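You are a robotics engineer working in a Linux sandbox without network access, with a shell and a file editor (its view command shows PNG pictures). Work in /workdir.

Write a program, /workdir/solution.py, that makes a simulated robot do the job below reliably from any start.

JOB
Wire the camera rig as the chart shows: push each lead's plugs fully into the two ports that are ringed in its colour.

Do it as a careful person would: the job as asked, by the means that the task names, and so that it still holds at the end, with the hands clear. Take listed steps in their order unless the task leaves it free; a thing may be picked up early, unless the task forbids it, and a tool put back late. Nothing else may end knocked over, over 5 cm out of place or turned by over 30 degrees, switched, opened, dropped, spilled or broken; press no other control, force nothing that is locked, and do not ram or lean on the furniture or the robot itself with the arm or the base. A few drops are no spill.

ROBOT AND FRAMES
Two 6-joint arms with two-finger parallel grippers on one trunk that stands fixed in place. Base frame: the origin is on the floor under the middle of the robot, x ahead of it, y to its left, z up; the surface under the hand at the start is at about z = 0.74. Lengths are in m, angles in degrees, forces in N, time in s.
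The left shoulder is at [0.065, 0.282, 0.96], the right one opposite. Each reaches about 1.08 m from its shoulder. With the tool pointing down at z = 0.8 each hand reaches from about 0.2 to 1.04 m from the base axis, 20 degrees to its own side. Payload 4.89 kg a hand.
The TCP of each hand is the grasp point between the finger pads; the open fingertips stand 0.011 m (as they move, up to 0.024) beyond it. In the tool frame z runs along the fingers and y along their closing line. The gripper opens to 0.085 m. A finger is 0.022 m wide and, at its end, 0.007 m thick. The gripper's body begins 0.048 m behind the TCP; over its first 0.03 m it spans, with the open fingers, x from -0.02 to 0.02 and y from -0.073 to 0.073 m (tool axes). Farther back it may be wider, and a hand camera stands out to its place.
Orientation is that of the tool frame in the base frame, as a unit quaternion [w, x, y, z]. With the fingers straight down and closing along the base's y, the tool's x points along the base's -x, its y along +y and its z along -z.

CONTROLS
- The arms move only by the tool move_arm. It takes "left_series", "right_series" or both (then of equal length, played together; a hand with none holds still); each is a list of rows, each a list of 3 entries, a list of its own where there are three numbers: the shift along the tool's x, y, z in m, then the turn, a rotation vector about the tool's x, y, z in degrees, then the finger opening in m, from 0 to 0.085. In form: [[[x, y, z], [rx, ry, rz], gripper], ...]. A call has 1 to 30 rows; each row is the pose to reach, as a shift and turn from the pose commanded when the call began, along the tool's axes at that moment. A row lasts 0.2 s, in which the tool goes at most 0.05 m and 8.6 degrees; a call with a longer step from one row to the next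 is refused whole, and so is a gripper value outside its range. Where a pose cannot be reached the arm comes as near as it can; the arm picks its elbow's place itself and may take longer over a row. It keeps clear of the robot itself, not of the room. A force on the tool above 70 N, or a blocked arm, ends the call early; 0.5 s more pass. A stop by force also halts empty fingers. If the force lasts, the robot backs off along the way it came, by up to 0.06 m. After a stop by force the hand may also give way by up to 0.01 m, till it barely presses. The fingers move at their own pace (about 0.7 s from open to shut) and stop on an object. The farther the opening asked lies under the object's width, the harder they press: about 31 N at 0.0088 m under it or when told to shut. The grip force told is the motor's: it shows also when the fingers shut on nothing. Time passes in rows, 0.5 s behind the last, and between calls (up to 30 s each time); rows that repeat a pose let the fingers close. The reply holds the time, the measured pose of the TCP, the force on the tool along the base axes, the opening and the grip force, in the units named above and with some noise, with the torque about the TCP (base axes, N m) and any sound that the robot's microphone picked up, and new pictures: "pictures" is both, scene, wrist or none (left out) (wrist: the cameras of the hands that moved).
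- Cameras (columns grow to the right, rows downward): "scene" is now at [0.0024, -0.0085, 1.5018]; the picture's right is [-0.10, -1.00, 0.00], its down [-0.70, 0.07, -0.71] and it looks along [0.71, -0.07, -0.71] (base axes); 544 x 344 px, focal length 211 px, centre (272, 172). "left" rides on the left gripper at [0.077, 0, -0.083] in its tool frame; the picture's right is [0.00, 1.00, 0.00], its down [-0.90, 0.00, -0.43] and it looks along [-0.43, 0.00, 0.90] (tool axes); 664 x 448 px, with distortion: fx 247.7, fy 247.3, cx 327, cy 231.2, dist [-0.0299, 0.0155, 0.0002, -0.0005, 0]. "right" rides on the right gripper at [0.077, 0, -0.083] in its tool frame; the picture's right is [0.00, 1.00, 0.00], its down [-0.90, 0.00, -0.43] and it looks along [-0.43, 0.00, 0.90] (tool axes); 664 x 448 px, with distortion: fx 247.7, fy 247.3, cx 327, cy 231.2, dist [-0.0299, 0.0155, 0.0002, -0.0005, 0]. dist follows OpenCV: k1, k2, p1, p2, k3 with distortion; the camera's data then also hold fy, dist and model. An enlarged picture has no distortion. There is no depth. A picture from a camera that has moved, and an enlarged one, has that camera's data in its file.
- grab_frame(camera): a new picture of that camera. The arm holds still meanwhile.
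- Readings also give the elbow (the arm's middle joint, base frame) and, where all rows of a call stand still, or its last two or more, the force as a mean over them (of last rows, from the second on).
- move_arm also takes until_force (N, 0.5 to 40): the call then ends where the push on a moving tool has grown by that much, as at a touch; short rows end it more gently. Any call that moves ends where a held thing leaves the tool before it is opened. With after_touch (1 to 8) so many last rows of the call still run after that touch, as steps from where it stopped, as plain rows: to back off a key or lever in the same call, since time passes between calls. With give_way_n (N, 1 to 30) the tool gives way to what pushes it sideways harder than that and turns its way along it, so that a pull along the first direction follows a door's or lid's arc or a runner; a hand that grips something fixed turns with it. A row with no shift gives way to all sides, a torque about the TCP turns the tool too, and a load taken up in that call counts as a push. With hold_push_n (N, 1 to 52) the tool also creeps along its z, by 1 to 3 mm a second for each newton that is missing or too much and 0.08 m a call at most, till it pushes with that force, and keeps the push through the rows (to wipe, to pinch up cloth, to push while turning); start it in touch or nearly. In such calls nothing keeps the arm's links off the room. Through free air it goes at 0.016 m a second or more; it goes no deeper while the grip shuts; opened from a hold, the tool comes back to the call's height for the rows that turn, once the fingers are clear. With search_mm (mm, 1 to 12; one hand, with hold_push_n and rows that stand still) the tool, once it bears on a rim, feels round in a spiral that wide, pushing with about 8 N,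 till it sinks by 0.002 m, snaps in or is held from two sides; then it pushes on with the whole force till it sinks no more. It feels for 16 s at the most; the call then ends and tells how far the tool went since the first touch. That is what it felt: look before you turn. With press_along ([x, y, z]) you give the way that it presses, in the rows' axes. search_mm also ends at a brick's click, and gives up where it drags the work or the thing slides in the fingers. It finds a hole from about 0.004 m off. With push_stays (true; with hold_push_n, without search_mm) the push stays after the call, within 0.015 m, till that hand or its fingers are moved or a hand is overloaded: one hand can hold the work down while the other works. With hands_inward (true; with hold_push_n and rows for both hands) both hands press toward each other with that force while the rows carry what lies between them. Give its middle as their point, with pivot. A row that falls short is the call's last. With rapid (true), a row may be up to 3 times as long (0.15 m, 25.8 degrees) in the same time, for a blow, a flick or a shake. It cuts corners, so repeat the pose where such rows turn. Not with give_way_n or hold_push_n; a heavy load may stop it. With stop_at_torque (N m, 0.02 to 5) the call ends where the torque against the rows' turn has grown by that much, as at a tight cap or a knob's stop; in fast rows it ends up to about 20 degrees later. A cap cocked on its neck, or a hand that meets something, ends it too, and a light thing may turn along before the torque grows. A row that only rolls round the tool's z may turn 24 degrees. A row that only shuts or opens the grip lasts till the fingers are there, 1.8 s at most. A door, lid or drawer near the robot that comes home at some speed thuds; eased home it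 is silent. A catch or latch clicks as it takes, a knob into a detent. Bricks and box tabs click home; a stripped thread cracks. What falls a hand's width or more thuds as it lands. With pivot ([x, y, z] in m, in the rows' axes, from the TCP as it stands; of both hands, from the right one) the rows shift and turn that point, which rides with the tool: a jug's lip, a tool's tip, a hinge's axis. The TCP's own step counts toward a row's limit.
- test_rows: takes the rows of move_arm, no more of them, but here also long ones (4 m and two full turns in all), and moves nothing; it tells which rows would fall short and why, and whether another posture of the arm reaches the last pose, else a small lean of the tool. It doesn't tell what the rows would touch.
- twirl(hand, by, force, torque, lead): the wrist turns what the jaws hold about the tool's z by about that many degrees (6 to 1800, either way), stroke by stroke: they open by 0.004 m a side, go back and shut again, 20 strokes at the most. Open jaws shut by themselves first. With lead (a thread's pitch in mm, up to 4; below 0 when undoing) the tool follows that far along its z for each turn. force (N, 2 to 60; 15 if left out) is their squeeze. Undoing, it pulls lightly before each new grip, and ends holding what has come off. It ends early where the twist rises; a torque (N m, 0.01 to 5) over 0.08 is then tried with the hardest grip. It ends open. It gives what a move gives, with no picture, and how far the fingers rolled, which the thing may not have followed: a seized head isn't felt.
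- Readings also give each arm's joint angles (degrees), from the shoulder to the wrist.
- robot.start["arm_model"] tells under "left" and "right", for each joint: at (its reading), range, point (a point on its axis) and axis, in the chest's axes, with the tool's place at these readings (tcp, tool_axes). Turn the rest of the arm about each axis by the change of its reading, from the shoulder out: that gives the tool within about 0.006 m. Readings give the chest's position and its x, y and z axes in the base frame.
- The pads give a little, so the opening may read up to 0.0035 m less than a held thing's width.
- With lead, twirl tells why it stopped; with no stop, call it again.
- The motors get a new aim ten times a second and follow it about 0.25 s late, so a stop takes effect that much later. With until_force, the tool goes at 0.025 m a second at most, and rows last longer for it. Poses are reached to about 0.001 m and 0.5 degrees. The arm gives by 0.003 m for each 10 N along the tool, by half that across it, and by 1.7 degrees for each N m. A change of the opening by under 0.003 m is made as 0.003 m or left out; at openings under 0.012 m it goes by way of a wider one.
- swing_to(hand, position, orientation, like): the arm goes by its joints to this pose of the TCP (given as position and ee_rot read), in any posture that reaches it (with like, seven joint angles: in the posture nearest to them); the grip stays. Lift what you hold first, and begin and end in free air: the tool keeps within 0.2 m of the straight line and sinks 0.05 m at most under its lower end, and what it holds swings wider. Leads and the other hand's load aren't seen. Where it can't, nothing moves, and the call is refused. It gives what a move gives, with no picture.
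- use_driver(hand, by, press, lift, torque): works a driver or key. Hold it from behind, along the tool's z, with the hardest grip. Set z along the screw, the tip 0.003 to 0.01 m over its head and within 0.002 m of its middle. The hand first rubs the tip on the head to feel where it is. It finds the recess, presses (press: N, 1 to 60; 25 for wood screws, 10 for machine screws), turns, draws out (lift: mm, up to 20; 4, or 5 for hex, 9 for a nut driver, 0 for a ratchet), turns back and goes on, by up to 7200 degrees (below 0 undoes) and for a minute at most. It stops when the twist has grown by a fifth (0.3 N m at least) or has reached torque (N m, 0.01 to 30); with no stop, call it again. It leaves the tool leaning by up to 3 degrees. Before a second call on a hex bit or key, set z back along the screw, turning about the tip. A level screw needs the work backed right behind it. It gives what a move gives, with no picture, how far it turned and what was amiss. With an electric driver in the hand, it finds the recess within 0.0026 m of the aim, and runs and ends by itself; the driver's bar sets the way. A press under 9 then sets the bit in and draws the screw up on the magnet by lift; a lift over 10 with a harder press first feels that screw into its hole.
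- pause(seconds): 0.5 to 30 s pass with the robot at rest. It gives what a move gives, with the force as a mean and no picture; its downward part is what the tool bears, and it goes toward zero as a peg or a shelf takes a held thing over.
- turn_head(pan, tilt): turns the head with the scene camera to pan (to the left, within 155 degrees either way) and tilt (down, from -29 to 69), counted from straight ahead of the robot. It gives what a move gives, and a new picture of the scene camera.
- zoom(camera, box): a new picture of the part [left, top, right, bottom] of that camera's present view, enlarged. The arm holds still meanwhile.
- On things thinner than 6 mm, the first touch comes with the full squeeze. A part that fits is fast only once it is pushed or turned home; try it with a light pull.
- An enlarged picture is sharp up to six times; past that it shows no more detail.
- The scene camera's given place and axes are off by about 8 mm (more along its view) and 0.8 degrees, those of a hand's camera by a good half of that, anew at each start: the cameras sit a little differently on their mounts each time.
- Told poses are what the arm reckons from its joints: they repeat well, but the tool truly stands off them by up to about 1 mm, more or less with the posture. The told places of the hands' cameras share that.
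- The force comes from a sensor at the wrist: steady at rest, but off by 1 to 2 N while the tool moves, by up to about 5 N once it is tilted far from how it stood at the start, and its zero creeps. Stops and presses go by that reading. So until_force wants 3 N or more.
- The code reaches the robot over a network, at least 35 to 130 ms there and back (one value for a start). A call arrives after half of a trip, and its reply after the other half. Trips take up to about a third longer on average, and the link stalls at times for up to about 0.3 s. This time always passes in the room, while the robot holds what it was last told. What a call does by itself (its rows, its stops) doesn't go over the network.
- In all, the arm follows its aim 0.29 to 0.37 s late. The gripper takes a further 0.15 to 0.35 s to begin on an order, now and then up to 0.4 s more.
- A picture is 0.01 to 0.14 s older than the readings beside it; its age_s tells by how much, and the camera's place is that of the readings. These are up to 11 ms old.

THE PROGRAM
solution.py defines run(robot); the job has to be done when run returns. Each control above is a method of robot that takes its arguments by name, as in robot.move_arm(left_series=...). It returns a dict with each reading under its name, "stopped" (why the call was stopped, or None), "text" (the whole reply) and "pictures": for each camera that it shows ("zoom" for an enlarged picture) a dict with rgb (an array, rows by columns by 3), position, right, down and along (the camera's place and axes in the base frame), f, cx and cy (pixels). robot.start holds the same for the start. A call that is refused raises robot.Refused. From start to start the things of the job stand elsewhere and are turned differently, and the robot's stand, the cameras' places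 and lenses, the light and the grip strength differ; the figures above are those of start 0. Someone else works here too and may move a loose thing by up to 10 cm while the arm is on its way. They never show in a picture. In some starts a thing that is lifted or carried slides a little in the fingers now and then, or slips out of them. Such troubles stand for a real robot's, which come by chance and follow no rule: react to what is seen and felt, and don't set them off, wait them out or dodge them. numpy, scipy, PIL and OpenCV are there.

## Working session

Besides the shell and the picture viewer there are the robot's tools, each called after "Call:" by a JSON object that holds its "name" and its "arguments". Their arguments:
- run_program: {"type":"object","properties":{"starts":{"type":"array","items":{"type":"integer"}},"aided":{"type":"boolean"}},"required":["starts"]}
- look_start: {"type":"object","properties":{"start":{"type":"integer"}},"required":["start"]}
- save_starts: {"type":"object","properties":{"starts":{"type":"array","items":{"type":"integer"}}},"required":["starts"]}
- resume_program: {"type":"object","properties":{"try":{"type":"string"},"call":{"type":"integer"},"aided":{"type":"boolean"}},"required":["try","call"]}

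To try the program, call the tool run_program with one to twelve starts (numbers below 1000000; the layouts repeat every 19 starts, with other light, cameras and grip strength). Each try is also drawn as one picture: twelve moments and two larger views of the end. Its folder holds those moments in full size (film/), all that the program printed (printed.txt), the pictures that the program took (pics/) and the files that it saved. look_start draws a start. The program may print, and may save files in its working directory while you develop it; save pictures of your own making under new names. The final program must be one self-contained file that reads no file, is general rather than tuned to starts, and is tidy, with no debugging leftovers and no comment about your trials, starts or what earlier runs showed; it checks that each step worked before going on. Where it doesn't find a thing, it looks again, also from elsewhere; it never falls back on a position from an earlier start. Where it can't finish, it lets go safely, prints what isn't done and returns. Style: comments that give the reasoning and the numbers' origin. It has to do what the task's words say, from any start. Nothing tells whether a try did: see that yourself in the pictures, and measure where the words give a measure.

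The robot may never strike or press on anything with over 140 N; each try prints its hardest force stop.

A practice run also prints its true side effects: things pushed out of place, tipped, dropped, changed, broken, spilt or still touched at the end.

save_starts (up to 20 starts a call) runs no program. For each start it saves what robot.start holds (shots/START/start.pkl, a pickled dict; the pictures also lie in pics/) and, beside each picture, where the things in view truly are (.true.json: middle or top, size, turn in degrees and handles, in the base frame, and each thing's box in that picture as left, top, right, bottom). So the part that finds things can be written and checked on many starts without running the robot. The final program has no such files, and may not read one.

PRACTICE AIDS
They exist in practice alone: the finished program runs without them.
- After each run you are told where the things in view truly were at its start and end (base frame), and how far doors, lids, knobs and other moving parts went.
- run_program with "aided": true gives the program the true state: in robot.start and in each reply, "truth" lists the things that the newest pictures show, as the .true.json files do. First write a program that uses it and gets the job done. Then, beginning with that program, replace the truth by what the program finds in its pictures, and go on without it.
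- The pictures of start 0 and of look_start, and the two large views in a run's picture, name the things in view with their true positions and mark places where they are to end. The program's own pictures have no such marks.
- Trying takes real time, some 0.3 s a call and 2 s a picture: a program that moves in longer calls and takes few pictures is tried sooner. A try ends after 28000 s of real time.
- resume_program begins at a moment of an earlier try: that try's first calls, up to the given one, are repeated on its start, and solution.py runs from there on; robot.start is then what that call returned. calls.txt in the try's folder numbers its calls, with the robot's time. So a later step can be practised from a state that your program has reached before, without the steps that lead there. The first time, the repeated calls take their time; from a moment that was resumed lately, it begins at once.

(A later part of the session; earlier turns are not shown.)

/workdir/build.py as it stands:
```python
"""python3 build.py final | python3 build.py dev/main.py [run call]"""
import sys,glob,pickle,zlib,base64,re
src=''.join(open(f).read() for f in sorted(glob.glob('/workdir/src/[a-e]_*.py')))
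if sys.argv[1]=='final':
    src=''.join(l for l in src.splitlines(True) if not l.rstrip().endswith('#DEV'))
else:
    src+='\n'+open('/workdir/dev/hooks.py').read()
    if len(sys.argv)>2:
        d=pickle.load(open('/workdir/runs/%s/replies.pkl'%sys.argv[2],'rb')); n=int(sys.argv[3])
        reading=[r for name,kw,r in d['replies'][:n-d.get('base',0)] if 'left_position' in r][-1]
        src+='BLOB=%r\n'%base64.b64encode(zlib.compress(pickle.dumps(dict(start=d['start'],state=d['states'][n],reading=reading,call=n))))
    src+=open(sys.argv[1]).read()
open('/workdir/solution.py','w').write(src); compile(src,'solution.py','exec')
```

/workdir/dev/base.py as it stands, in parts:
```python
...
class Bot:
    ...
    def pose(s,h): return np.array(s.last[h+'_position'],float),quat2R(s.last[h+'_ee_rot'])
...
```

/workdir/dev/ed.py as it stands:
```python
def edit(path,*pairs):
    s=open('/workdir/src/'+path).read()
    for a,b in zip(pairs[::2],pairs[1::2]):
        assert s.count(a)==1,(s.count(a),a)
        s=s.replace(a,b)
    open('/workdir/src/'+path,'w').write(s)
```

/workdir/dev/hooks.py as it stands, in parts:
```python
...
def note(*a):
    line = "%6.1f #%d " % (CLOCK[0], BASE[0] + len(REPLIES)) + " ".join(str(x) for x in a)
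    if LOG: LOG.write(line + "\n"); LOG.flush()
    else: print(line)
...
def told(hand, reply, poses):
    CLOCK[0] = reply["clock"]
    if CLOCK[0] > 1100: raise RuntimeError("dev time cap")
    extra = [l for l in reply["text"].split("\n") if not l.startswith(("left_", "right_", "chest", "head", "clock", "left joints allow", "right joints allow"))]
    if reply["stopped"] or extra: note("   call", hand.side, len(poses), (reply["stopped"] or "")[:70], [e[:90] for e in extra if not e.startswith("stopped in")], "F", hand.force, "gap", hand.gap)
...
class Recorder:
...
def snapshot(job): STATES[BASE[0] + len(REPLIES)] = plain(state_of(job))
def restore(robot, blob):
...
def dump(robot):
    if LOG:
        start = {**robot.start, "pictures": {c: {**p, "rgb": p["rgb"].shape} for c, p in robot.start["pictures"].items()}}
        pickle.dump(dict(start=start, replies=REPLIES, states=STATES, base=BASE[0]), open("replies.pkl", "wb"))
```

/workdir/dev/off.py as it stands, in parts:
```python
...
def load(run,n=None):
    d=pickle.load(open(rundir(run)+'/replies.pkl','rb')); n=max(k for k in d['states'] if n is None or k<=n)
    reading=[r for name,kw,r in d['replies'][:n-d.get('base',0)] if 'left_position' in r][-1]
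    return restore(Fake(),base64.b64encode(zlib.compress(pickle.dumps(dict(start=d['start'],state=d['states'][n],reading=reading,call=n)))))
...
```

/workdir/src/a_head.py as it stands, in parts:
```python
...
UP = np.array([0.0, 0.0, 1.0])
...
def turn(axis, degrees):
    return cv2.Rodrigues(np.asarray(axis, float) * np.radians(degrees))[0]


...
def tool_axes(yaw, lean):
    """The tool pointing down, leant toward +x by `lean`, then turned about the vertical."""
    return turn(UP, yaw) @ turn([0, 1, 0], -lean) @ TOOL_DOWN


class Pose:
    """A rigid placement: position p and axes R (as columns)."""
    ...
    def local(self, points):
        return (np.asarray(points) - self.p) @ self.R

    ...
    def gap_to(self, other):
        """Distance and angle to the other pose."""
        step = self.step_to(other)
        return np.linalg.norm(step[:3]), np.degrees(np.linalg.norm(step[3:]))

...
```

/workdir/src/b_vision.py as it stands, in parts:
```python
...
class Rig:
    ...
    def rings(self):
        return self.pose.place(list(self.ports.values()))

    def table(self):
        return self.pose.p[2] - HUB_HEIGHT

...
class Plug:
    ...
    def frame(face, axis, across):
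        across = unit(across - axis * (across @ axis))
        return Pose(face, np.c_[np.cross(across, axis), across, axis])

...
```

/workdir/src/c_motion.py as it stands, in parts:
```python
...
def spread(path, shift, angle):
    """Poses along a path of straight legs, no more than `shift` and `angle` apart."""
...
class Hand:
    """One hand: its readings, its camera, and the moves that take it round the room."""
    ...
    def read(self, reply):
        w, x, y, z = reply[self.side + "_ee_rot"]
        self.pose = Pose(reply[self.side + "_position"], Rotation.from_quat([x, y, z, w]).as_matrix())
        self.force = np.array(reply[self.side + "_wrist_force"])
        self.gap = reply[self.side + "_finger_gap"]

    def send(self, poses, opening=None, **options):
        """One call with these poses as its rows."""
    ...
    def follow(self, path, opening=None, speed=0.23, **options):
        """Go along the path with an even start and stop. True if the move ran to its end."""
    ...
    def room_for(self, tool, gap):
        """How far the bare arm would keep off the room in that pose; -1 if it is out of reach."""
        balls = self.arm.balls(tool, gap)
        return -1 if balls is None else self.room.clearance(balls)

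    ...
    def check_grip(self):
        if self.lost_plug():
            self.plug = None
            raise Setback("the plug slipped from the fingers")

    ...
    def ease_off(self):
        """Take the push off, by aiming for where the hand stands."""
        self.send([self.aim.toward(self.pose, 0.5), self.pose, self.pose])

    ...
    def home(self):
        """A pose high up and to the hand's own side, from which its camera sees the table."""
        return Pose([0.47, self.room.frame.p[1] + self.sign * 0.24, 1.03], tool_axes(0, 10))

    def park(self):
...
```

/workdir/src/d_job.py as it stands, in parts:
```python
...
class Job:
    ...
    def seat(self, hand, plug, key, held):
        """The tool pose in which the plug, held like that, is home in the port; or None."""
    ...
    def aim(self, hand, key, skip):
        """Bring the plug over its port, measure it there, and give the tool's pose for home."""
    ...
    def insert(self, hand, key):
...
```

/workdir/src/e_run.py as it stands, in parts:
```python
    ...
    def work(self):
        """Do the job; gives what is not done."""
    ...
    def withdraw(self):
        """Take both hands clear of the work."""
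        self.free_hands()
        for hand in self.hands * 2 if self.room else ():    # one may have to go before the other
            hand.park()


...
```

```bash
cd /workdir && cat > /tmp/e1.py <<'E'
import sys; sys.path.insert(0,'/workdir/dev')
from ed import edit
edit('c_motion.py','''        """A pose high up and to the hand's own side, from which its camera sees the table."""
        return Pose([0.47, self.room.frame.p[1] + self.sign * 0.24, 1.03], tool_axes(0, 10))
''','''        """A pose high up and to the hand's own side, from which its camera sees the rig."""
        return Pose([0.49, self.room.frame.p[1] + self.sign * 0.22, 1.03], tool_axes(-self.sign * 35, 28))
''')
E
python3 /tmp/e1.py; cat > dev/t9.py <<'E'
exec(open('/workdir/dev/off.py').read())
for st in range(19):
    f=glob.glob('/workdir/runs/01[23]_start%d/replies.pkl'%st)
    if not f: continue
    job=load((int(f[0].split('/')[-2][:3]),st),40); o=[st]
    for h in job.hands:
        cam=h.home()@h.mount; p=h.robot.start['pictures'][h.side]; s=cam.local(job.rig.rings()); uv=s[:,:2]/s[:,2:]*p['f']+[p['cx'],p['cy']]
        o+=[uv.min(0).round(),uv.max(0).round(),s[:,2].mean().round(2),round(h.room_for(h.home(),.085),3)]
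    print(*o)
E
python3 dev/t9.py
cat > dev/m4.py <<'E'
# dev only: fault injection
import random
def run(robot):
    robot=Recorder(robot)
    rnd=random.Random(int(robot.start["left_position"][0]*1e4)+int(robot.start["right_position"][2]*1e4)+SEED)
    seen={}
    move0,steer0,find0=Hand.move,Job.steer,Job.find_rig
    def drop(hand):
        hand.send([hand.aim],hand.gap+0.01); hand.send([hand.aim]*2); hand.send([hand.aim],0)
    def move(self,path,opening=None):
        if self.plug and self.aim.gap_to(path[-1])[0]>0.06 and rnd.random()<P_CARRY:
            fine=spread([self.aim,*path],0.01,3); k=rnd.randrange(1,len(fine))
            self.follow(fine[1:k+1],None,0.09); drop(self)
            note("INJECT drop",self.plug.colour,"at",(JOB[0].rig.pose.local((self.pose@self.held).p)*1000).round(),"gap",self.gap)
            self.check_grip()
            path=fine[k:]
        return move0(self,path,opening)
    def steer(hand,seat,d,force=np.zeros(3)):
        left=hand.pose.p[2]-seat.p[2]
        if 0.003<left<hand.plug.tip and rnd.random()<P_PUSH:
            hand.ease_off(); drop(hand); note("INJECT slip in push at %.1f"%(left*1000),"gap",hand.gap)
            hand.gap=0; return {"text":""}
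        return steer0(hand,seat,d,force)
    def find_rig(self,hand):
        if rnd.random()<P_RIG:
            a=rnd.uniform(0,6.28); r=rnd.uniform(0.01,0.1); before=self.rig.pose
            self.rig.pose=Pose(before.p+[r*np.cos(a),r*np.sin(a),0],turn(UP,rnd.uniform(-15,15))@before.R)
            note("INJECT rig belief",before.gap_to(self.rig.pose))
            find0(self,hand); note("INJECT rig found",before.gap_to(self.rig.pose))
        else: find0(self,hand)
    Hand.move,Job.steer,Job.find_rig=move,staticmethod(steer),find_rig
    try:
        job=restore(robot,BLOB) if "BLOB" in globals() else Job(robot); JOB.append(job)
        undone=job.work(); job.withdraw(); note("MISSING",undone); print(undone or "ALL HOME"); snapshot(job)
    except Exception: note(traceback.format_exc()); print("CRASH")
    dump(robot)
JOB=[]; SEED=0; P_CARRY=0.25; P_PUSH=0.06; P_RIG=0.25
E
sed -i 's/CLOCK\[0\] > 1100/CLOCK[0] > 1500/' dev/hooks.py; python3 build.py dev/m4.py
```

```text
1 [247. 209.] [377. 275.] 0.51 0.139 [275. 205.] [404. 275.] 0.51 0.277
2 [272. 229.] [392. 285.] 0.56 0.193 [260. 226.] [380. 285.] 0.56 0.277
3 [277. 231.] [395. 287.] 0.57 0.178 [258. 232.] [377. 287.] 0.57 0.276
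4 [248. 204.] [378. 275.] 0.51 0.136 [278. 206.] [409. 273.] 0.51 0.277
6 [219. 181.] [361. 263.] 0.46 0.205 [294. 180.] [434. 263.] 0.46 0.263
7 [250. 210.] [379. 276.] 0.52 0.145 [274. 209.] [401. 277.] 0.52 0.277
8 [286. 238.] [401. 291.] 0.59 0.191 [254. 239.] [369. 290.] 0.59 0.277
9 [285. 240.] [400. 290.] 0.59 0.172 [251. 238.] [366. 291.] 0.59 0.276
10 [255. 214.] [383. 278.] 0.52 0.158 [271. 212.] [398. 277.] 0.52 0.277
12 [274. 231.] [393. 286.] 0.56 0.211 [258. 229.] [377. 287.] 0.56 0.276
13 [238. 200.] [372. 271.] 0.49 0.148 [282. 197.] [415. 271.] 0.49 0.276
14 [229. 194.] [367. 268.] 0.48 0.176 [285. 191.] [419. 269.] 0.48 0.274
15 [253. 210.] [381. 276.] 0.52 0.187 [273. 210.] [401. 277.] 0.52 0.276
16 [246. 201.] [376. 274.] 0.5 0.175 [280. 204.] [413. 272.] 0.5 0.276
17 [244. 207.] [375. 274.] 0.51 0.172 [276. 204.] [405. 275.] 0.51 0.277
18 [285. 236.] [400. 290.] 0.58 0.195 [255. 238.] [371. 290.] 0.58 0.277
```

Call:
{"name": "run_program", "arguments": {"starts": [19,22,24,25,27,28,30,37]}}

```text
start 19: the program ran to its end; ended at 1278 s after 978 calls; force stops 0; side effects: none; picture: runs/014_start19/film.png
truly, at the start (base frame, m): blue lead middle [0.781, 0.366, 0.746]; blue plug middle [0.665, 0.392, 0.75], turned -93.0 degrees; blue plug middle [0.663, 0.352, 0.75], turned -93.0 degrees; yellow lead middle [0.777, 0.284, 0.746]; yellow plug middle [0.658, 0.311, 0.75], turned -93.0 degrees; yellow plug middle [0.656, 0.271, 0.75], turned -93.0 degrees; purple lead middle [0.772, 0.202, 0.746]; purple plug middle [0.656, 0.229, 0.75], turned -93.0 degrees; purple plug middle [0.654, 0.189, 0.75], turned -93.0 degrees; red lead middle [0.755, -0.292, 0.746]; red plug middle [0.637, -0.277, 0.75], turned -88.0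 degrees; red plug middle [0.639, -0.317, 0.75], turned -88.0 degrees; orange lead middle [0.759, -0.374, 0.746]; orange plug middle [0.638, -0.359, 0.75], turned -88.0 degrees; orange plug middle [0.64, -0.399, 0.75], turned -88.0 degrees; green lead middle [0.762, -0.456, 0.746]
truly, at the end (base frame, m): blue lead middle [0.842, 0.104, 0.841]; blue plug middle [0.754, 0.069, 0.795], turned 89.0 degrees; blue plug middle [0.868, 0.091, 0.807], turned -91.0 degrees; yellow lead middle [0.825, -0.032, 0.826]; yellow plug middle [0.752, -0.019, 0.792], turned -52.0 degrees; yellow plug middle [0.868, 0.048, 0.804], turned -31.0 degrees; purple lead middle [0.843, 0.031, 0.827]; purple plug middle [0.809, -0.086, 0.766], turned -37.0 degrees; purple plug middle [0.866, -0.011, 0.812], turned -91.0 degrees; red lead middle [0.862, -0.17, 0.813]; red plug middle [0.782, -0.128, 0.761], turned -13.0 degrees; red plug middle [0.865, -0.076, 0.8], turned 69.0 degrees; orange lead middle [0.875, -0.207, 0.796]; orange plug middle [0.863, -0.136, 0.804], turned -106.0 degrees; orange plug middle [0.741, -0.172, 0.786], turned -111.0 degrees; green lead middle [0.815, -0.097, 0.805]
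 way
the hub's purple plug: the hand has no clear way
the hub's purple plug: the hand has no clear way
the hub's red plug: the plug lies where the hand cannot take it
the hub's red plug: the plug lies where the hand cannot take it
the hub's orange plug: the hand has no clear way
the hub's orange plug: the hand has no clear way
the hub's orange plug: the hand has no clear way
the hub's orange plug: the hand has no clear way
the hub's purple plug: the plug lies where the hand cannot take it
the hub's purple plug: the plug lies where the hand cannot take it
the hub's purple plug: the plug lies where the hand cannot take it
the hub's purple plug: the plug lies where the hand cannot take it
the hub's red plug: the plug lies where the hand cannot take it
the hub's red plug: the plug lies where the hand cannot take it
the hub's red plug: the plug lies where the hand cannot take it
the hub's red plug: the plug lies where the hand cannot take it
the hub's orange plug: the hand has no clear way
the hub's orange plug: the hand has no clear way
the hub's purple plug: the plug lies where the hand cannot take it
the hub's purple plug: the plug lies where the hand cannot take it
the hub's red plug: the plug lies where the hand cannot take it
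the hub's red plug: the plug lies where the hand cannot take it
the hub's orange plug: the hand has no clear way
the hub's orange plug: the hand has no clear way
the hub's orange plug: the hand has no clear way
the hub's orange plug: the hand has no clear way
the hub's purple plug: the plug lies where the hand cannot take it
the hub's purple plug: the plug lies where the hand cannot take it
the hub's purple plug: the plug lies where the hand cannot take it
the hub's purple plug: the plug lies where the hand cannot take it
the hub's red plug: the plug lies where the hand cannot take it
the hub's red plug: the plug lies where the hand cannot take it
the hub's red plug: the plug lies where the hand cannot take it
the hub's red plug: the plug lies where the hand cannot take it
the hub's orange plug: the hand has no clear way
the hub's orange plug: the hand has no clear way
the hub's purple plug: the plug lies where the hand cannot take it
the hub's purple plug: the plug lies where the hand cannot take it
the hub's red plug: the plug lies where the hand cannot take it
the hub's red plug: the plug lies where the hand cannot take it
["the hub's red plug is not home", "the hub's orange plug is not home", "the hub's purple plug is not home"]

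start 22: the program ran to its end; ended at 1261 s after 895 calls; force stops 0; side effects: none; picture: runs/014_start22/film.png
truly, at the start (base frame, m): blue lead middle [0.808, 0.427, 0.746]; blue plug middle [0.691, 0.449, 0.75], turned -91.0 degrees; blue plug middle [0.691, 0.409, 0.75], turned -91.0 degrees; yellow lead middle [0.807, 0.345, 0.746]; yellow plug middle [0.688, 0.367, 0.75], turned -91.0 degrees; yellow plug middle [0.687, 0.327, 0.75], turned -91.0 degrees; purple lead middle [0.806, 0.263, 0.746]; purple plug middle [0.689, 0.285, 0.75], turned -91.0 degrees; purple plug middle [0.688, 0.245, 0.75], turned -91.0 degrees; red lead middle [0.802, -0.252, 0.746]; red plug middle [0.686, -0.224, 0.75], turned -94.0 degrees; red plug middle [0.684, -0.264, 0.75], turned -94.0 degrees; orange lead middle [0.797, -0.333, 0.746]; orange plug middle [0.679, -0.306, 0.75], turned -94.0 degrees; orange plug middle [0.676, -0.346, 0.75], turned -94.0 degrees; green lead middle [0.791, -0.416, 0.746]
truly, at the end (base frame, m): blue lead middle [0.811, 0.167, 0.894]; blue plug middle [0.754, 0.111, 0.795], turned -90.0 degrees; blue plug middle [0.868, 0.138, 0.807], turned -89.0 degrees; yellow lead middle [0.798, 0.102, 0.876]; yellow plug middle [0.755, 0.023, 0.792], turned -164.0 degrees; yellow plug middle [0.868, 0.094, 0.804], turned -86.0 degrees; purple lead middle [0.792, 0.031, 0.876]; purple plug middle [0.755, -0.064, 0.794], turned -144.0 degrees; purple plug middle [0.869, 0.034, 0.812], turned -90.0 degrees; red lead middle [0.86, -0.118, 0.854]; red plug middle [0.869, -0.03, 0.8], turned -90.0 degrees; red plug middle [0.757, -0.109, 0.794], turned -36.0 degrees; orange lead middle [0.729, -0.185, 0.761]; orange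 plug middle [0.673, -0.1, 0.746], turned -27.0 degrees; orange plug middle [0.699, -0.318, 0.75], turned 168.0 degrees; green lead middle [0.825, -0.048, 0.812]
he fingers
the device's orange plug: the plug slipped from the fingers
the device's orange plug: the fingers met something over the plug
the device's orange plug: the fingers met something over the plug
the device's orange plug: the fingers met something over the plug
the device's orange plug: the fingers met something over the plug
the device's orange plug: the fingers met something over the plug
the hub's orange plug: the fingers met something over the plug
the hub's orange plug: the fingers met something over the plug
the hub's orange plug: the fingers met something over the plug
the hub's orange plug: the fingers met something over the plug
the hub's purple plug: the plug slipped from the fingers
the hub's red plug: the plug and its ring could not be made out
the hub's orange plug: there is no free place to lay the plug
the hub's orange plug: there is no free place to lay the plug
the device's orange plug: there is no free place to lay the plug
the device's orange plug: there is no free place to lay the plug
the device's orange plug: there is no free place to lay the plug
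the device's orange plug: there is no free place to lay the plug
the device's orange plug: there is no free place to lay the plug
the device's orange plug: there is no free place to lay the plug
the hub's orange plug: there is no free place to lay the plug
the hub's orange plug: there is no free place to lay the plug
the hub's orange plug: there is no free place to lay the plug
the hub's orange plug: there is no free place to lay the plug
the hub's orange plug: there is no free place to lay the plug
the hub's orange plug: there is no free place to lay the plug
the device's orange plug: there is no free place to lay the plug
the device's orange plug: there is no free place to lay the plug
the device's orange plug: there is no free place to lay the plug
the device's orange plug: there is no free place to lay the plug
the device's orange plug: there is no free place to lay the plug
the device's orange plug: there is no free place to lay the plug
the hub's orange plug: there is no free place to lay the plug
the hub's orange plug: there is no free place to lay the plug
the hub's orange plug: there is no free place to lay the plug
the hub's orange plug: there is no free place to lay the plug
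the hub's orange plug: there is no free place to lay the plug
the hub's orange plug: there is no free place to lay the plug
["the hub's orange plug is not home", "the device's orange plug is not home"]

start 24: the program ran to its end; ended at 1026 s after 891 calls; force stops 0; side effects: none; picture: runs/014_start24/film.png
truly, at the start (base frame, m): blue lead middle [0.759, 0.472, 0.746]; blue plug middle [0.64, 0.483, 0.75], turned -86.0 degrees; blue plug middle [0.643, 0.443, 0.75], turned -86.0 degrees; yellow lead middle [0.765, 0.39, 0.746]; yellow plug middle [0.644, 0.401, 0.75], turned -86.0 degrees; yellow plug middle [0.647, 0.361, 0.75], turned -86.0 degrees; purple lead middle [0.771, 0.309, 0.746]; purple plug middle [0.653, 0.319, 0.75], turned -86.0 degrees; purple plug middle [0.656, 0.279, 0.75], turned -86.0 degrees; red lead middle [0.782, -0.194, 0.746]; red plug middle [0.665, -0.17, 0.75], turned -92.0 degrees; red plug middle [0.663, -0.21, 0.75], turned -92.0 degrees; orange lead middle [0.778, -0.276, 0.746]; orange plug middle [0.659, -0.252, 0.75], turned -92.0 degrees; orange plug middle [0.658, -0.292, 0.75], turned -92.0 degrees; green lead middle [0.775, -0.358, 0.746]
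truly, at the end (base frame, m): blue lead middle [0.758, 0.208, 0.806]; blue plug middle [0.703, 0.165, 0.795], turned 90.0 degrees; blue plug middle [0.816, 0.191, 0.807], turned -88.0 degrees; yellow lead middle [0.72, 0.136, 0.794]; yellow plug middle [0.743, 0.024, 0.765], turned 98.0 degrees; yellow plug middle [0.703, 0.077, 0.792], turned 28.0 degrees; purple lead middle [0.735, 0.103, 0.833]; purple plug middle [0.703, -0.011, 0.794], turned -95.0 degrees; purple plug middle [0.776, 0.206, 0.777], turned 132.0 degrees; red lead middle [0.893, 0.019, 0.866]; red plug middle [0.825, 0.046, 0.8], turned 0.0 degrees; red plug middle [0.817, 0.023, 0.8], turned 24.0 degrees; orange lead middle [0.774, -0.054, 0.812]; orange plug middle [0.817, -0.037, 0.804], turned -90.0 degrees; orange plug middle [0.703, 0.033, 0.792], turned -28.0 degrees; green lead middle [0.831, -0.228, 0.752]
cannot take it
the hub's green plug: the plug lies where the hand cannot take it
the hub's yellow plug: the plug and its ring could not be made out
the hub's red plug: the plug lies where the hand cannot take it
the hub's red plug: the plug lies where the hand cannot take it
the device's purple plug: the plug lies where the hand cannot take it
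the device's purple plug: the plug lies where the hand cannot take it
the device's purple plug: the plug lies where the hand cannot take it
the device's purple plug: the plug lies where the hand cannot take it
the device's yellow plug: the plug lies where the hand cannot take it
the device's yellow plug: the plug lies where the hand cannot take it
the device's yellow plug: the plug lies where the hand cannot take it
the device's yellow plug: the plug lies where the hand cannot take it
the device's green plug: the plug lies where the hand cannot take it
the device's green plug: the plug lies where the hand cannot take it
the device's green plug: the plug lies where the hand cannot take it
the device's green plug: the plug lies where the hand cannot take it
the device's purple plug: the plug lies where the hand cannot take it
the device's purple plug: the plug lies where the hand cannot take it
the device's yellow plug: the plug lies where the hand cannot take it
the device's yellow plug: the plug lies where the hand cannot take it
the device's green plug: the plug lies where the hand cannot take it
the device's green plug: the plug lies where the hand cannot take it
the hub's green plug: the plug lies where the hand cannot take it
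the hub's green plug: the plug lies where the hand cannot take it
the hub's green plug: the plug lies where the hand cannot take it
the hub's green plug: the plug lies where the hand cannot take it
the hub's red plug: the plug lies where the hand cannot take it
the hub's red plug: the plug lies where the hand cannot take it
the hub's red plug: the plug lies where the hand cannot take it
the hub's red plug: the plug lies where the hand cannot take it
the hub's green plug: the plug lies where the hand cannot take it
the hub's green plug: the plug lies where the hand cannot take it
the hub's red plug: the plug lies where the hand cannot take it
the hub's red plug: the plug lies where the hand cannot take it
["the hub's red plug is not home", "the device's yellow plug is not home", "the hub's green plug is not home", "the device's green plug is not home", "the device's purple plug is not home"]

start 25: the program ran to its end; ended at 1042 s after 841 calls; force stops 0; side effects: none; picture: runs/014_start25/film.png
truly, at the start (base frame, m): blue lead middle [0.677, 0.501, 0.746]; blue plug middle [0.56, 0.523, 0.75], turned -91.0 degrees; blue plug middle [0.559, 0.483, 0.75], turned -91.0 degrees; yellow lead middle [0.676, 0.42, 0.746]; yellow plug middle [0.556, 0.441, 0.75], turned -91.0 degrees; yellow plug middle [0.556, 0.401, 0.75], turned -91.0 degrees; purple lead middle [0.675, 0.338, 0.746]; purple plug middle [0.558, 0.359, 0.75], turned -91.0 degrees; purple plug middle [0.557, 0.319, 0.75], turned -91.0 degrees; red lead middle [0.652, -0.145, 0.746]; red plug middle [0.534, -0.124, 0.75], turned -91.0 degrees; red plug middle [0.534, -0.164, 0.75], turned -91.0 degrees; orange lead middle [0.651, -0.227, 0.746]; orange plug middle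 [0.531, -0.206, 0.75], turned -91.0 degrees; orange plug middle [0.53, -0.246, 0.75], turned -91.0 degrees; green lead middle [0.649, -0.31, 0.746]
truly, at the end (base frame, m): blue lead middle [0.648, 0.165, 0.821]; blue plug middle [0.601, 0.212, 0.796], turned -90.0 degrees; blue plug middle [0.714, 0.235, 0.807], turned -89.0 degrees; yellow lead middle [0.629, 0.215, 0.844]; yellow plug middle [0.598, 0.122, 0.792], turned -160.0 degrees; yellow plug middle [0.713, 0.191, 0.804], turned -86.0 degrees; purple lead middle [0.635, 0.135, 0.867]; purple plug middle [0.597, 0.035, 0.795], turned -166.0 degrees; purple plug middle [0.713, 0.131, 0.812], turned -87.0 degrees; red lead middle [0.792, 0.076, 0.86]; red plug middle [0.717, 0.089, 0.799], turned 21.0 degrees; red plug middle [0.712, 0.067, 0.8], turned 15.0 degrees; orange lead middle [0.777, -0.029, 0.817]; orange plug middle [0.695, 0.034, 0.76], turned -89.0 degrees; orange plug middle [0.711, 0.007, 0.804], turned -88.0 degrees; green lead middle [0.641, 0.054, 0.881]
d cannot take it
the hub's red plug: the plug lies where the hand cannot take it
the hub's red plug: the plug lies where the hand cannot take it
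the hub's red plug: the plug lies where the hand cannot take it
the hub's red plug: the plug lies where the hand cannot take it
the hub's blue plug: the fingers shut to 14 mm, which is not the plug's size
the hub's blue plug: the fingers met something over the plug
the hub's orange plug: the plug lies where the hand cannot take it
the hub's orange plug: the plug lies where the hand cannot take it
the hub's red plug: the plug lies where the hand cannot take it
the hub's red plug: the plug lies where the hand cannot take it
the hub's blue plug: the fingers met something over the plug
the hub's blue plug: the fingers met something over the plug
the hub's blue plug: the fingers met something over the plug
the hub's orange plug: the plug lies where the hand cannot take it
the hub's orange plug: the plug lies where the hand cannot take it
the hub's orange plug: the plug lies where the hand cannot take it
the hub's orange plug: the plug lies where the hand cannot take it
the hub's red plug: the plug lies where the hand cannot take it
the hub's red plug: the plug lies where the hand cannot take it
the hub's red plug: the plug lies where the hand cannot take it
the hub's red plug: the plug lies where the hand cannot take it
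the hub's orange plug: the plug lies where the hand cannot take it
the hub's orange plug: the plug lies where the hand cannot take it
the hub's red plug: the plug lies where the hand cannot take it
the hub's red plug: the plug lies where the hand cannot take it
the hub's orange plug: the plug lies where the hand cannot take it
the hub's orange plug: the plug lies where the hand cannot take it
the hub's orange plug: the plug lies where the hand cannot take it
the hub's orange plug: the plug lies where the hand cannot take it
the hub's red plug: the plug lies where the hand cannot take it
the hub's red plug: the plug lies where the hand cannot take it
the hub's red plug: the plug lies where the hand cannot take it
the hub's red plug: the plug lies where the hand cannot take it
the hub's orange plug: the plug lies where the hand cannot take it
the hub's orange plug: the plug lies where the hand cannot take it
the hub's red plug: the plug lies where the hand cannot take it
the hub's red plug: the plug lies where the hand cannot take it
["the hub's red plug is not home", "the hub's orange plug is not home"]

start 27: the program ran to its end; ended at 10 s after 18 calls; force stops 0; side effects: none; picture: runs/014_start27/film.png
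truly, at the start (base frame, m): blue lead middle [0.792, 0.47, 0.746]; blue plug middle [0.674, 0.485, 0.75], turned -87.0 degrees; blue plug middle [0.676, 0.445, 0.75], turned -87.0 degrees; yellow lead middle [0.796, 0.389, 0.746]; yellow plug middle [0.675, 0.403, 0.75], turned -87.0 degrees; yellow plug middle [0.677, 0.363, 0.75], turned -87.0 degrees; purple lead middle [0.8, 0.307, 0.746]; purple plug middle [0.681, 0.321, 0.75], turned -87.0 degrees; purple plug middle [0.683, 0.281, 0.75], turned -87.0 degrees; red lead middle [0.812, -0.184, 0.746]; red plug middle [0.694, -0.171, 0.75], turned -87.0 degrees; red plug middle [0.696, -0.211, 0.75], turned -87.0 degrees; orange lead middle [0.817, -0.266, 0.746]; orange plug middle [0.696, -0.253, 0.75], turned -87.0 degrees; orange plug middle [0.699, -0.293, 0.75], turned -87.0 degrees; green lead middle [0.822, -0.348, 0.746]
truly, at the end (base frame, m): blue lead middle [0.792, 0.47, 0.746]; blue plug middle [0.674, 0.485, 0.75], turned -87.0 degrees; blue plug middle [0.676, 0.445, 0.75], turned -87.0 degrees; yellow lead middle [0.796, 0.389, 0.746]; yellow plug middle [0.675, 0.403, 0.75], turned -87.0 degrees; yellow plug middle [0.677, 0.363, 0.75], turned -87.0 degrees; purple lead middle [0.8, 0.307, 0.746]; purple plug middle [0.681, 0.321, 0.75], turned -87.0 degrees; purple plug middle [0.683, 0.281, 0.75], turned -87.0 degrees; red lead middle [0.812, -0.184, 0.746]; red plug middle [0.694, -0.171, 0.75], turned -87.0 degrees; red plug middle [0.696, -0.211, 0.75], turned -87.0 degrees; orange lead middle [0.817, -0.266, 0.746]; orange plug middle [0.696, -0.253, 0.75], turned -87.0 degrees; orange plug middle [0.699, -0.293, 0.75], turned -87.0 degrees; green lead middle [0.822, -0.348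, 0.746]
the survey: the rig's rings are not to be seen
the survey: the rig's rings are not to be seen
the survey: the rig's rings are not to be seen
['the rig was not found, and nothing is wired']
CRASH

start 28: the program ran to its end; ended at 829 s after 700 calls; force stops 0; side effects: none; picture: runs/014_start28/film.png
truly, at the start (base frame, m): blue lead middle [0.812, 0.432, 0.746]; blue plug middle [0.694, 0.446, 0.75], turned -87.0 degrees; blue plug middle [0.696, 0.406, 0.75], turned -87.0 degrees; yellow lead middle [0.817, 0.351, 0.746]; yellow plug middle [0.696, 0.364, 0.75], turned -87.0 degrees; yellow plug middle [0.698, 0.324, 0.75], turned -87.0 degrees; purple lead middle [0.821, 0.269, 0.746]; purple plug middle [0.702, 0.282, 0.75], turned -87.0 degrees; purple plug middle [0.705, 0.242, 0.75], turned -87.0 degrees; red lead middle [0.812, -0.257, 0.746]; red plug middle [0.694, -0.236, 0.75], turned -90.0 degrees; red plug middle [0.694, -0.276, 0.75], turned -91.0 degrees; orange lead middle [0.811, -0.339, 0.746]; orange plug middle [0.692, -0.318, 0.75], turned -90.0 degrees; orange plug middle [0.691, -0.358, 0.75], turned -91.0 degrees; green lead middle [0.81, -0.421, 0.746]
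truly, at the end (base frame, m): blue lead middle [0.879, 0.151, 0.819]; blue plug middle [0.793, 0.107, 0.796], turned 87.0 degrees; blue plug middle [0.905, 0.131, 0.807], turned -92.0 degrees; yellow lead middle [0.855, 0.196, 0.794]; yellow plug middle [0.745, 0.303, 0.75], turned -134.0 degrees; yellow plug middle [0.815, 0.075, 0.793], turned -82.0 degrees; purple lead middle [0.85, 0.056, 0.84]; purple plug middle [0.785, -0.065, 0.794], turned -115.0 degrees; purple plug middle [0.903, 0.03, 0.813], turned -92.0 degrees; red lead middle [0.962, -0.047, 0.796]; red plug middle [0.853, -0.056, 0.764], turned 33.0 degrees; red plug middle [0.9, -0.036, 0.8], turned -23.0 degrees; orange lead middle [0.84, -0.121, 0.829]; orange plug middle [0.898, -0.096, 0.804], turned -95.0 degrees; orange plug middle [0.787, -0.022, 0.792], turned -30.0 degrees; green lead middle [0.825, -0.072, 0.821]
: the plug lies where the hand cannot take it
the device's yellow plug: the plug lies where the hand cannot take it
the device's yellow plug: the plug lies where the hand cannot take it
the device's yellow plug: the plug lies where the hand cannot take it
the device's yellow plug: the plug lies where the hand cannot take it
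the device's yellow plug: the plug lies where the hand cannot take it
the hub's yellow plug: the plug lies where the hand cannot take it
the hub's yellow plug: the plug lies where the hand cannot take it
the hub's yellow plug: the plug lies where the hand cannot take it
the hub's yellow plug: the plug lies where the hand cannot take it
the hub's red plug: the plug lies where the hand cannot take it
the hub's red plug: the plug lies where the hand cannot take it
the hub's red plug: the plug lies where the hand cannot take it
the hub's red plug: the plug lies where the hand cannot take it
the hub's yellow plug: the plug lies where the hand cannot take it
the hub's yellow plug: the plug lies where the hand cannot take it
the hub's red plug: the plug lies where the hand cannot take it
the hub's red plug: the plug lies where the hand cannot take it
the device's yellow plug: the plug lies where the hand cannot take it
the device's yellow plug: the plug lies where the hand cannot take it
the device's yellow plug: the plug lies where the hand cannot take it
the device's yellow plug: the plug lies where the hand cannot take it
the device's yellow plug: the plug lies where the hand cannot take it
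the device's yellow plug: the plug lies where the hand cannot take it
the hub's yellow plug: the plug lies where the hand cannot take it
the hub's yellow plug: the plug lies where the hand cannot take it
the hub's yellow plug: the plug lies where the hand cannot take it
the hub's yellow plug: the plug lies where the hand cannot take it
the hub's red plug: the plug lies where the hand cannot take it
the hub's red plug: the plug lies where the hand cannot take it
the hub's red plug: the plug lies where the hand cannot take it
the hub's red plug: the plug lies where the hand cannot take it
the hub's yellow plug: the plug lies where the hand cannot take it
the hub's yellow plug: the plug lies where the hand cannot take it
the hub's red plug: the plug lies where the hand cannot take it
the hub's red plug: the plug lies where the hand cannot take it
["the hub's red plug is not home", "the hub's yellow plug is not home", "the device's yellow plug is not home"]

start 30: the program ran to its end; ended at 907 s after 678 calls; force stops 0; side effects: none; picture: runs/014_start30/film.png
truly, at the start (base frame, m): blue lead middle [0.749, 0.365, 0.746]; blue plug middle [0.632, 0.383, 0.75], turned -89.0 degrees; blue plug middle [0.632, 0.343, 0.75], turned -89.0 degrees; yellow lead middle [0.751, 0.284, 0.746]; yellow plug middle [0.631, 0.301, 0.75], turned -89.0 degrees; yellow plug middle [0.632, 0.261, 0.75], turned -89.0 degrees; purple lead middle [0.753, 0.202, 0.746]; purple plug middle [0.635, 0.219, 0.75], turned -89.0 degrees; purple plug middle [0.636, 0.179, 0.75], turned -89.0 degrees; red lead middle [0.778, -0.299, 0.746]; red plug middle [0.66, -0.28, 0.75], turned -90.0 degrees; red plug middle [0.661, -0.32, 0.75], turned -90.0 degrees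; orange lead middle [0.778, -0.381, 0.746]; orange plug middle [0.658, -0.362, 0.75], turned -90.0 degrees; orange plug middle [0.659, -0.402, 0.75], turned -90.0 degrees; green lead middle [0.778, -0.464, 0.746]
truly, at the end (base frame, m): blue lead middle [0.761, 0.027, 0.866]; blue plug middle [0.68, 0.052, 0.795], turned -84.0 degrees; blue plug middle [0.791, 0.09, 0.807], turned -84.0 degrees; yellow lead middle [0.726, -0.052, 0.843]; yellow plug middle [0.69, -0.036, 0.792], turned -146.0 degrees; yellow plug middle [0.796, 0.046, 0.804], turned -79.0 degrees; purple lead middle [0.734, -0.014, 0.842]; purple plug middle [0.7, -0.123, 0.794], turned -159.0 degrees; purple plug middle [0.802, -0.013, 0.812], turned -82.0 degrees; red lead middle [0.803, -0.164, 0.828]; red plug middle [0.809, -0.077, 0.8], turned -86.0 degrees; red plug middle [0.704, -0.167, 0.794], turned -9.0 degrees; orange lead middle [0.835, -0.194, 0.812]; orange plug middle [0.816, -0.137, 0.804], turned -84.0 degrees; orange plug middle [0.734, -0.112, 0.786], turned -103.0 degrees; green lead middle [0.728, -0.097, 0.821]
the device's blue plug: the plug slipped from the fingers
the hub's orange plug: the plug slipped from the fingers
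the hub's orange plug: the plug slipped from the fingers at the port
the hub's orange plug: the fingers met something over the plug
the hub's orange plug: the hand has no clear way
the hub's orange plug: the plug lies where the hand cannot take it
the hub's orange plug: the plug lies where the hand cannot take it
the hub's orange plug: the plug lies where the hand cannot take it
the hub's orange plug: the plug lies where the hand cannot take it
the hub's orange plug: the plug lies where the hand cannot take it
the hub's orange plug: the plug lies where the hand cannot take it
the hub's orange plug: the plug lies where the hand cannot take it
the hub's orange plug: the plug lies where the hand cannot take it
the hub's orange plug: the plug lies where the hand cannot take it
the hub's orange plug: the plug lies where the hand cannot take it
the hub's orange plug: the plug lies where the hand cannot take it
the hub's orange plug: the plug lies where the hand cannot take it
the hub's orange plug: the plug lies where the hand cannot take it
the hub's orange plug: the plug lies where the hand cannot take it
["the hub's orange plug is not home"]

start 37: the program ran to its end; ended at 1500 s after 1118 calls; force stops 0; side effects: rig purple lead is still touched; picture: runs/014_start37/film.png
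truly, at the start (base frame, m): blue lead middle [0.827, 0.458, 0.746]; blue plug middle [0.71, 0.477, 0.75], turned -90.0 degrees; blue plug middle [0.71, 0.437, 0.75], turned -90.0 degrees; yellow lead middle [0.828, 0.376, 0.746]; yellow plug middle [0.708, 0.395, 0.75], turned -90.0 degrees; yellow plug middle [0.708, 0.355, 0.75], turned -90.0 degrees; purple lead middle [0.829, 0.294, 0.746]; purple plug middle [0.711, 0.313, 0.75], turned -90.0 degrees; purple plug middle [0.711, 0.273, 0.75], turned -90.0 degrees; red lead middle [0.811, -0.185, 0.746]; red plug middle [0.693, -0.168, 0.75], turned -89.0 degrees; red plug middle [0.694, -0.208, 0.75], turned -89.0 degrees; orange lead middle [0.813, -0.267, 0.746]; orange plug middle [0.693, -0.25, 0.75], turned -89.0 degrees; orange plug middle [0.694, -0.29, 0.75], turned -89.0 degrees; green lead middle [0.815, -0.349, 0.746]
truly, at the end (base frame, m): blue lead middle [0.836, 0.237, 0.814]; blue plug middle [0.809, 0.104, 0.762], turned 9.0 degrees; blue plug middle [0.889, 0.198, 0.807], turned -88.0 degrees; yellow lead middle [0.803, 0.213, 0.8]; yellow plug middle [0.638, 0.156, 0.75], turned -87.0 degrees; yellow plug middle [0.891, 0.154, 0.804], turned -83.0 degrees; purple lead middle [0.708, 0.151, 0.769]; purple plug middle [0.783, 0.057, 0.787], turned 19.0 degrees; purple plug middle [0.825, 0.159, 0.766], turned 66.0 degrees; red lead middle [0.877, -0.058, 0.807]; red plug middle [0.895, 0.03, 0.8], turned -77.0 degrees; red plug middle [0.784, -0.051, 0.794], turned -51.0 degrees; orange lead middle [0.859, -0.052, 0.821]; orange plug middle [0.897, -0.03, 0.804], turned -88.0 degrees; orange plug middle [0.781, 0.036, 0.792], turned -32.0 degrees; green lead middle [0.859, 0.02, 0.792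]
ar way
the hub's yellow plug: the plug lies where the hand cannot take it
the hub's purple plug: the hand has no clear way
the hub's purple plug: the plug lies where the hand cannot take it
the hub's purple plug: the hand has no clear way
the hub's purple plug: the plug lies where the hand cannot take it
the hub's green plug: the plug lies where the hand cannot take it
the hub's green plug: the plug lies where the hand cannot take it
the hub's blue plug: the plug lies where the hand cannot take it
the hub's blue plug: the plug lies where the hand cannot take it
the hub's yellow plug: the hand has no clear way
the hub's yellow plug: the hand has no clear way
the hub's purple plug: the plug lies where the hand cannot take it
the hub's purple plug: the hand has no clear way
the device's purple plug: the plug lies where the hand cannot take it
the device's purple plug: the plug lies where the hand cannot take it
the device's purple plug: the plug lies where the hand cannot take it
the device's purple plug: the plug lies where the hand cannot take it
the device's purple plug: the plug lies where the hand cannot take it
the device's purple plug: the plug lies where the hand cannot take it
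the hub's green plug: the plug lies where the hand cannot take it
the hub's green plug: the plug lies where the hand cannot take it
the hub's green plug: the plug lies where the hand cannot take it
the hub's green plug: the plug lies where the hand cannot take it
the hub's blue plug: the plug lies where the hand cannot take it
the hub's blue plug: the plug lies where the hand cannot take it
the hub's blue plug: the hand has no clear way
the hub's blue plug: the plug lies where the hand cannot take it
the hub's yellow plug: the plug lies where the hand cannot take it
the hub's yellow plug: the hand has no clear way
the hub's yellow plug: the hand has no clear way
the hub's yellow plug: the hand has no clear way
the hub's purple plug: the plug lies where the hand cannot take it
the hub's purple plug: the plug lies where the hand cannot take it
the hub's purple plug: the plug lies where the hand cannot take it
the hub's purple plug: the plug lies where the hand cannot take it
the hub's green plug: the plug lies where the hand cannot take it
the hub's green plug: the plug lies where the hand cannot take it
the hub's blue plug: the plug does not lie as it was seen
the hub's blue plug: the plug lies where the hand cannot take it
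the hub's yellow plug: the hand has no clear way
CRASH
```

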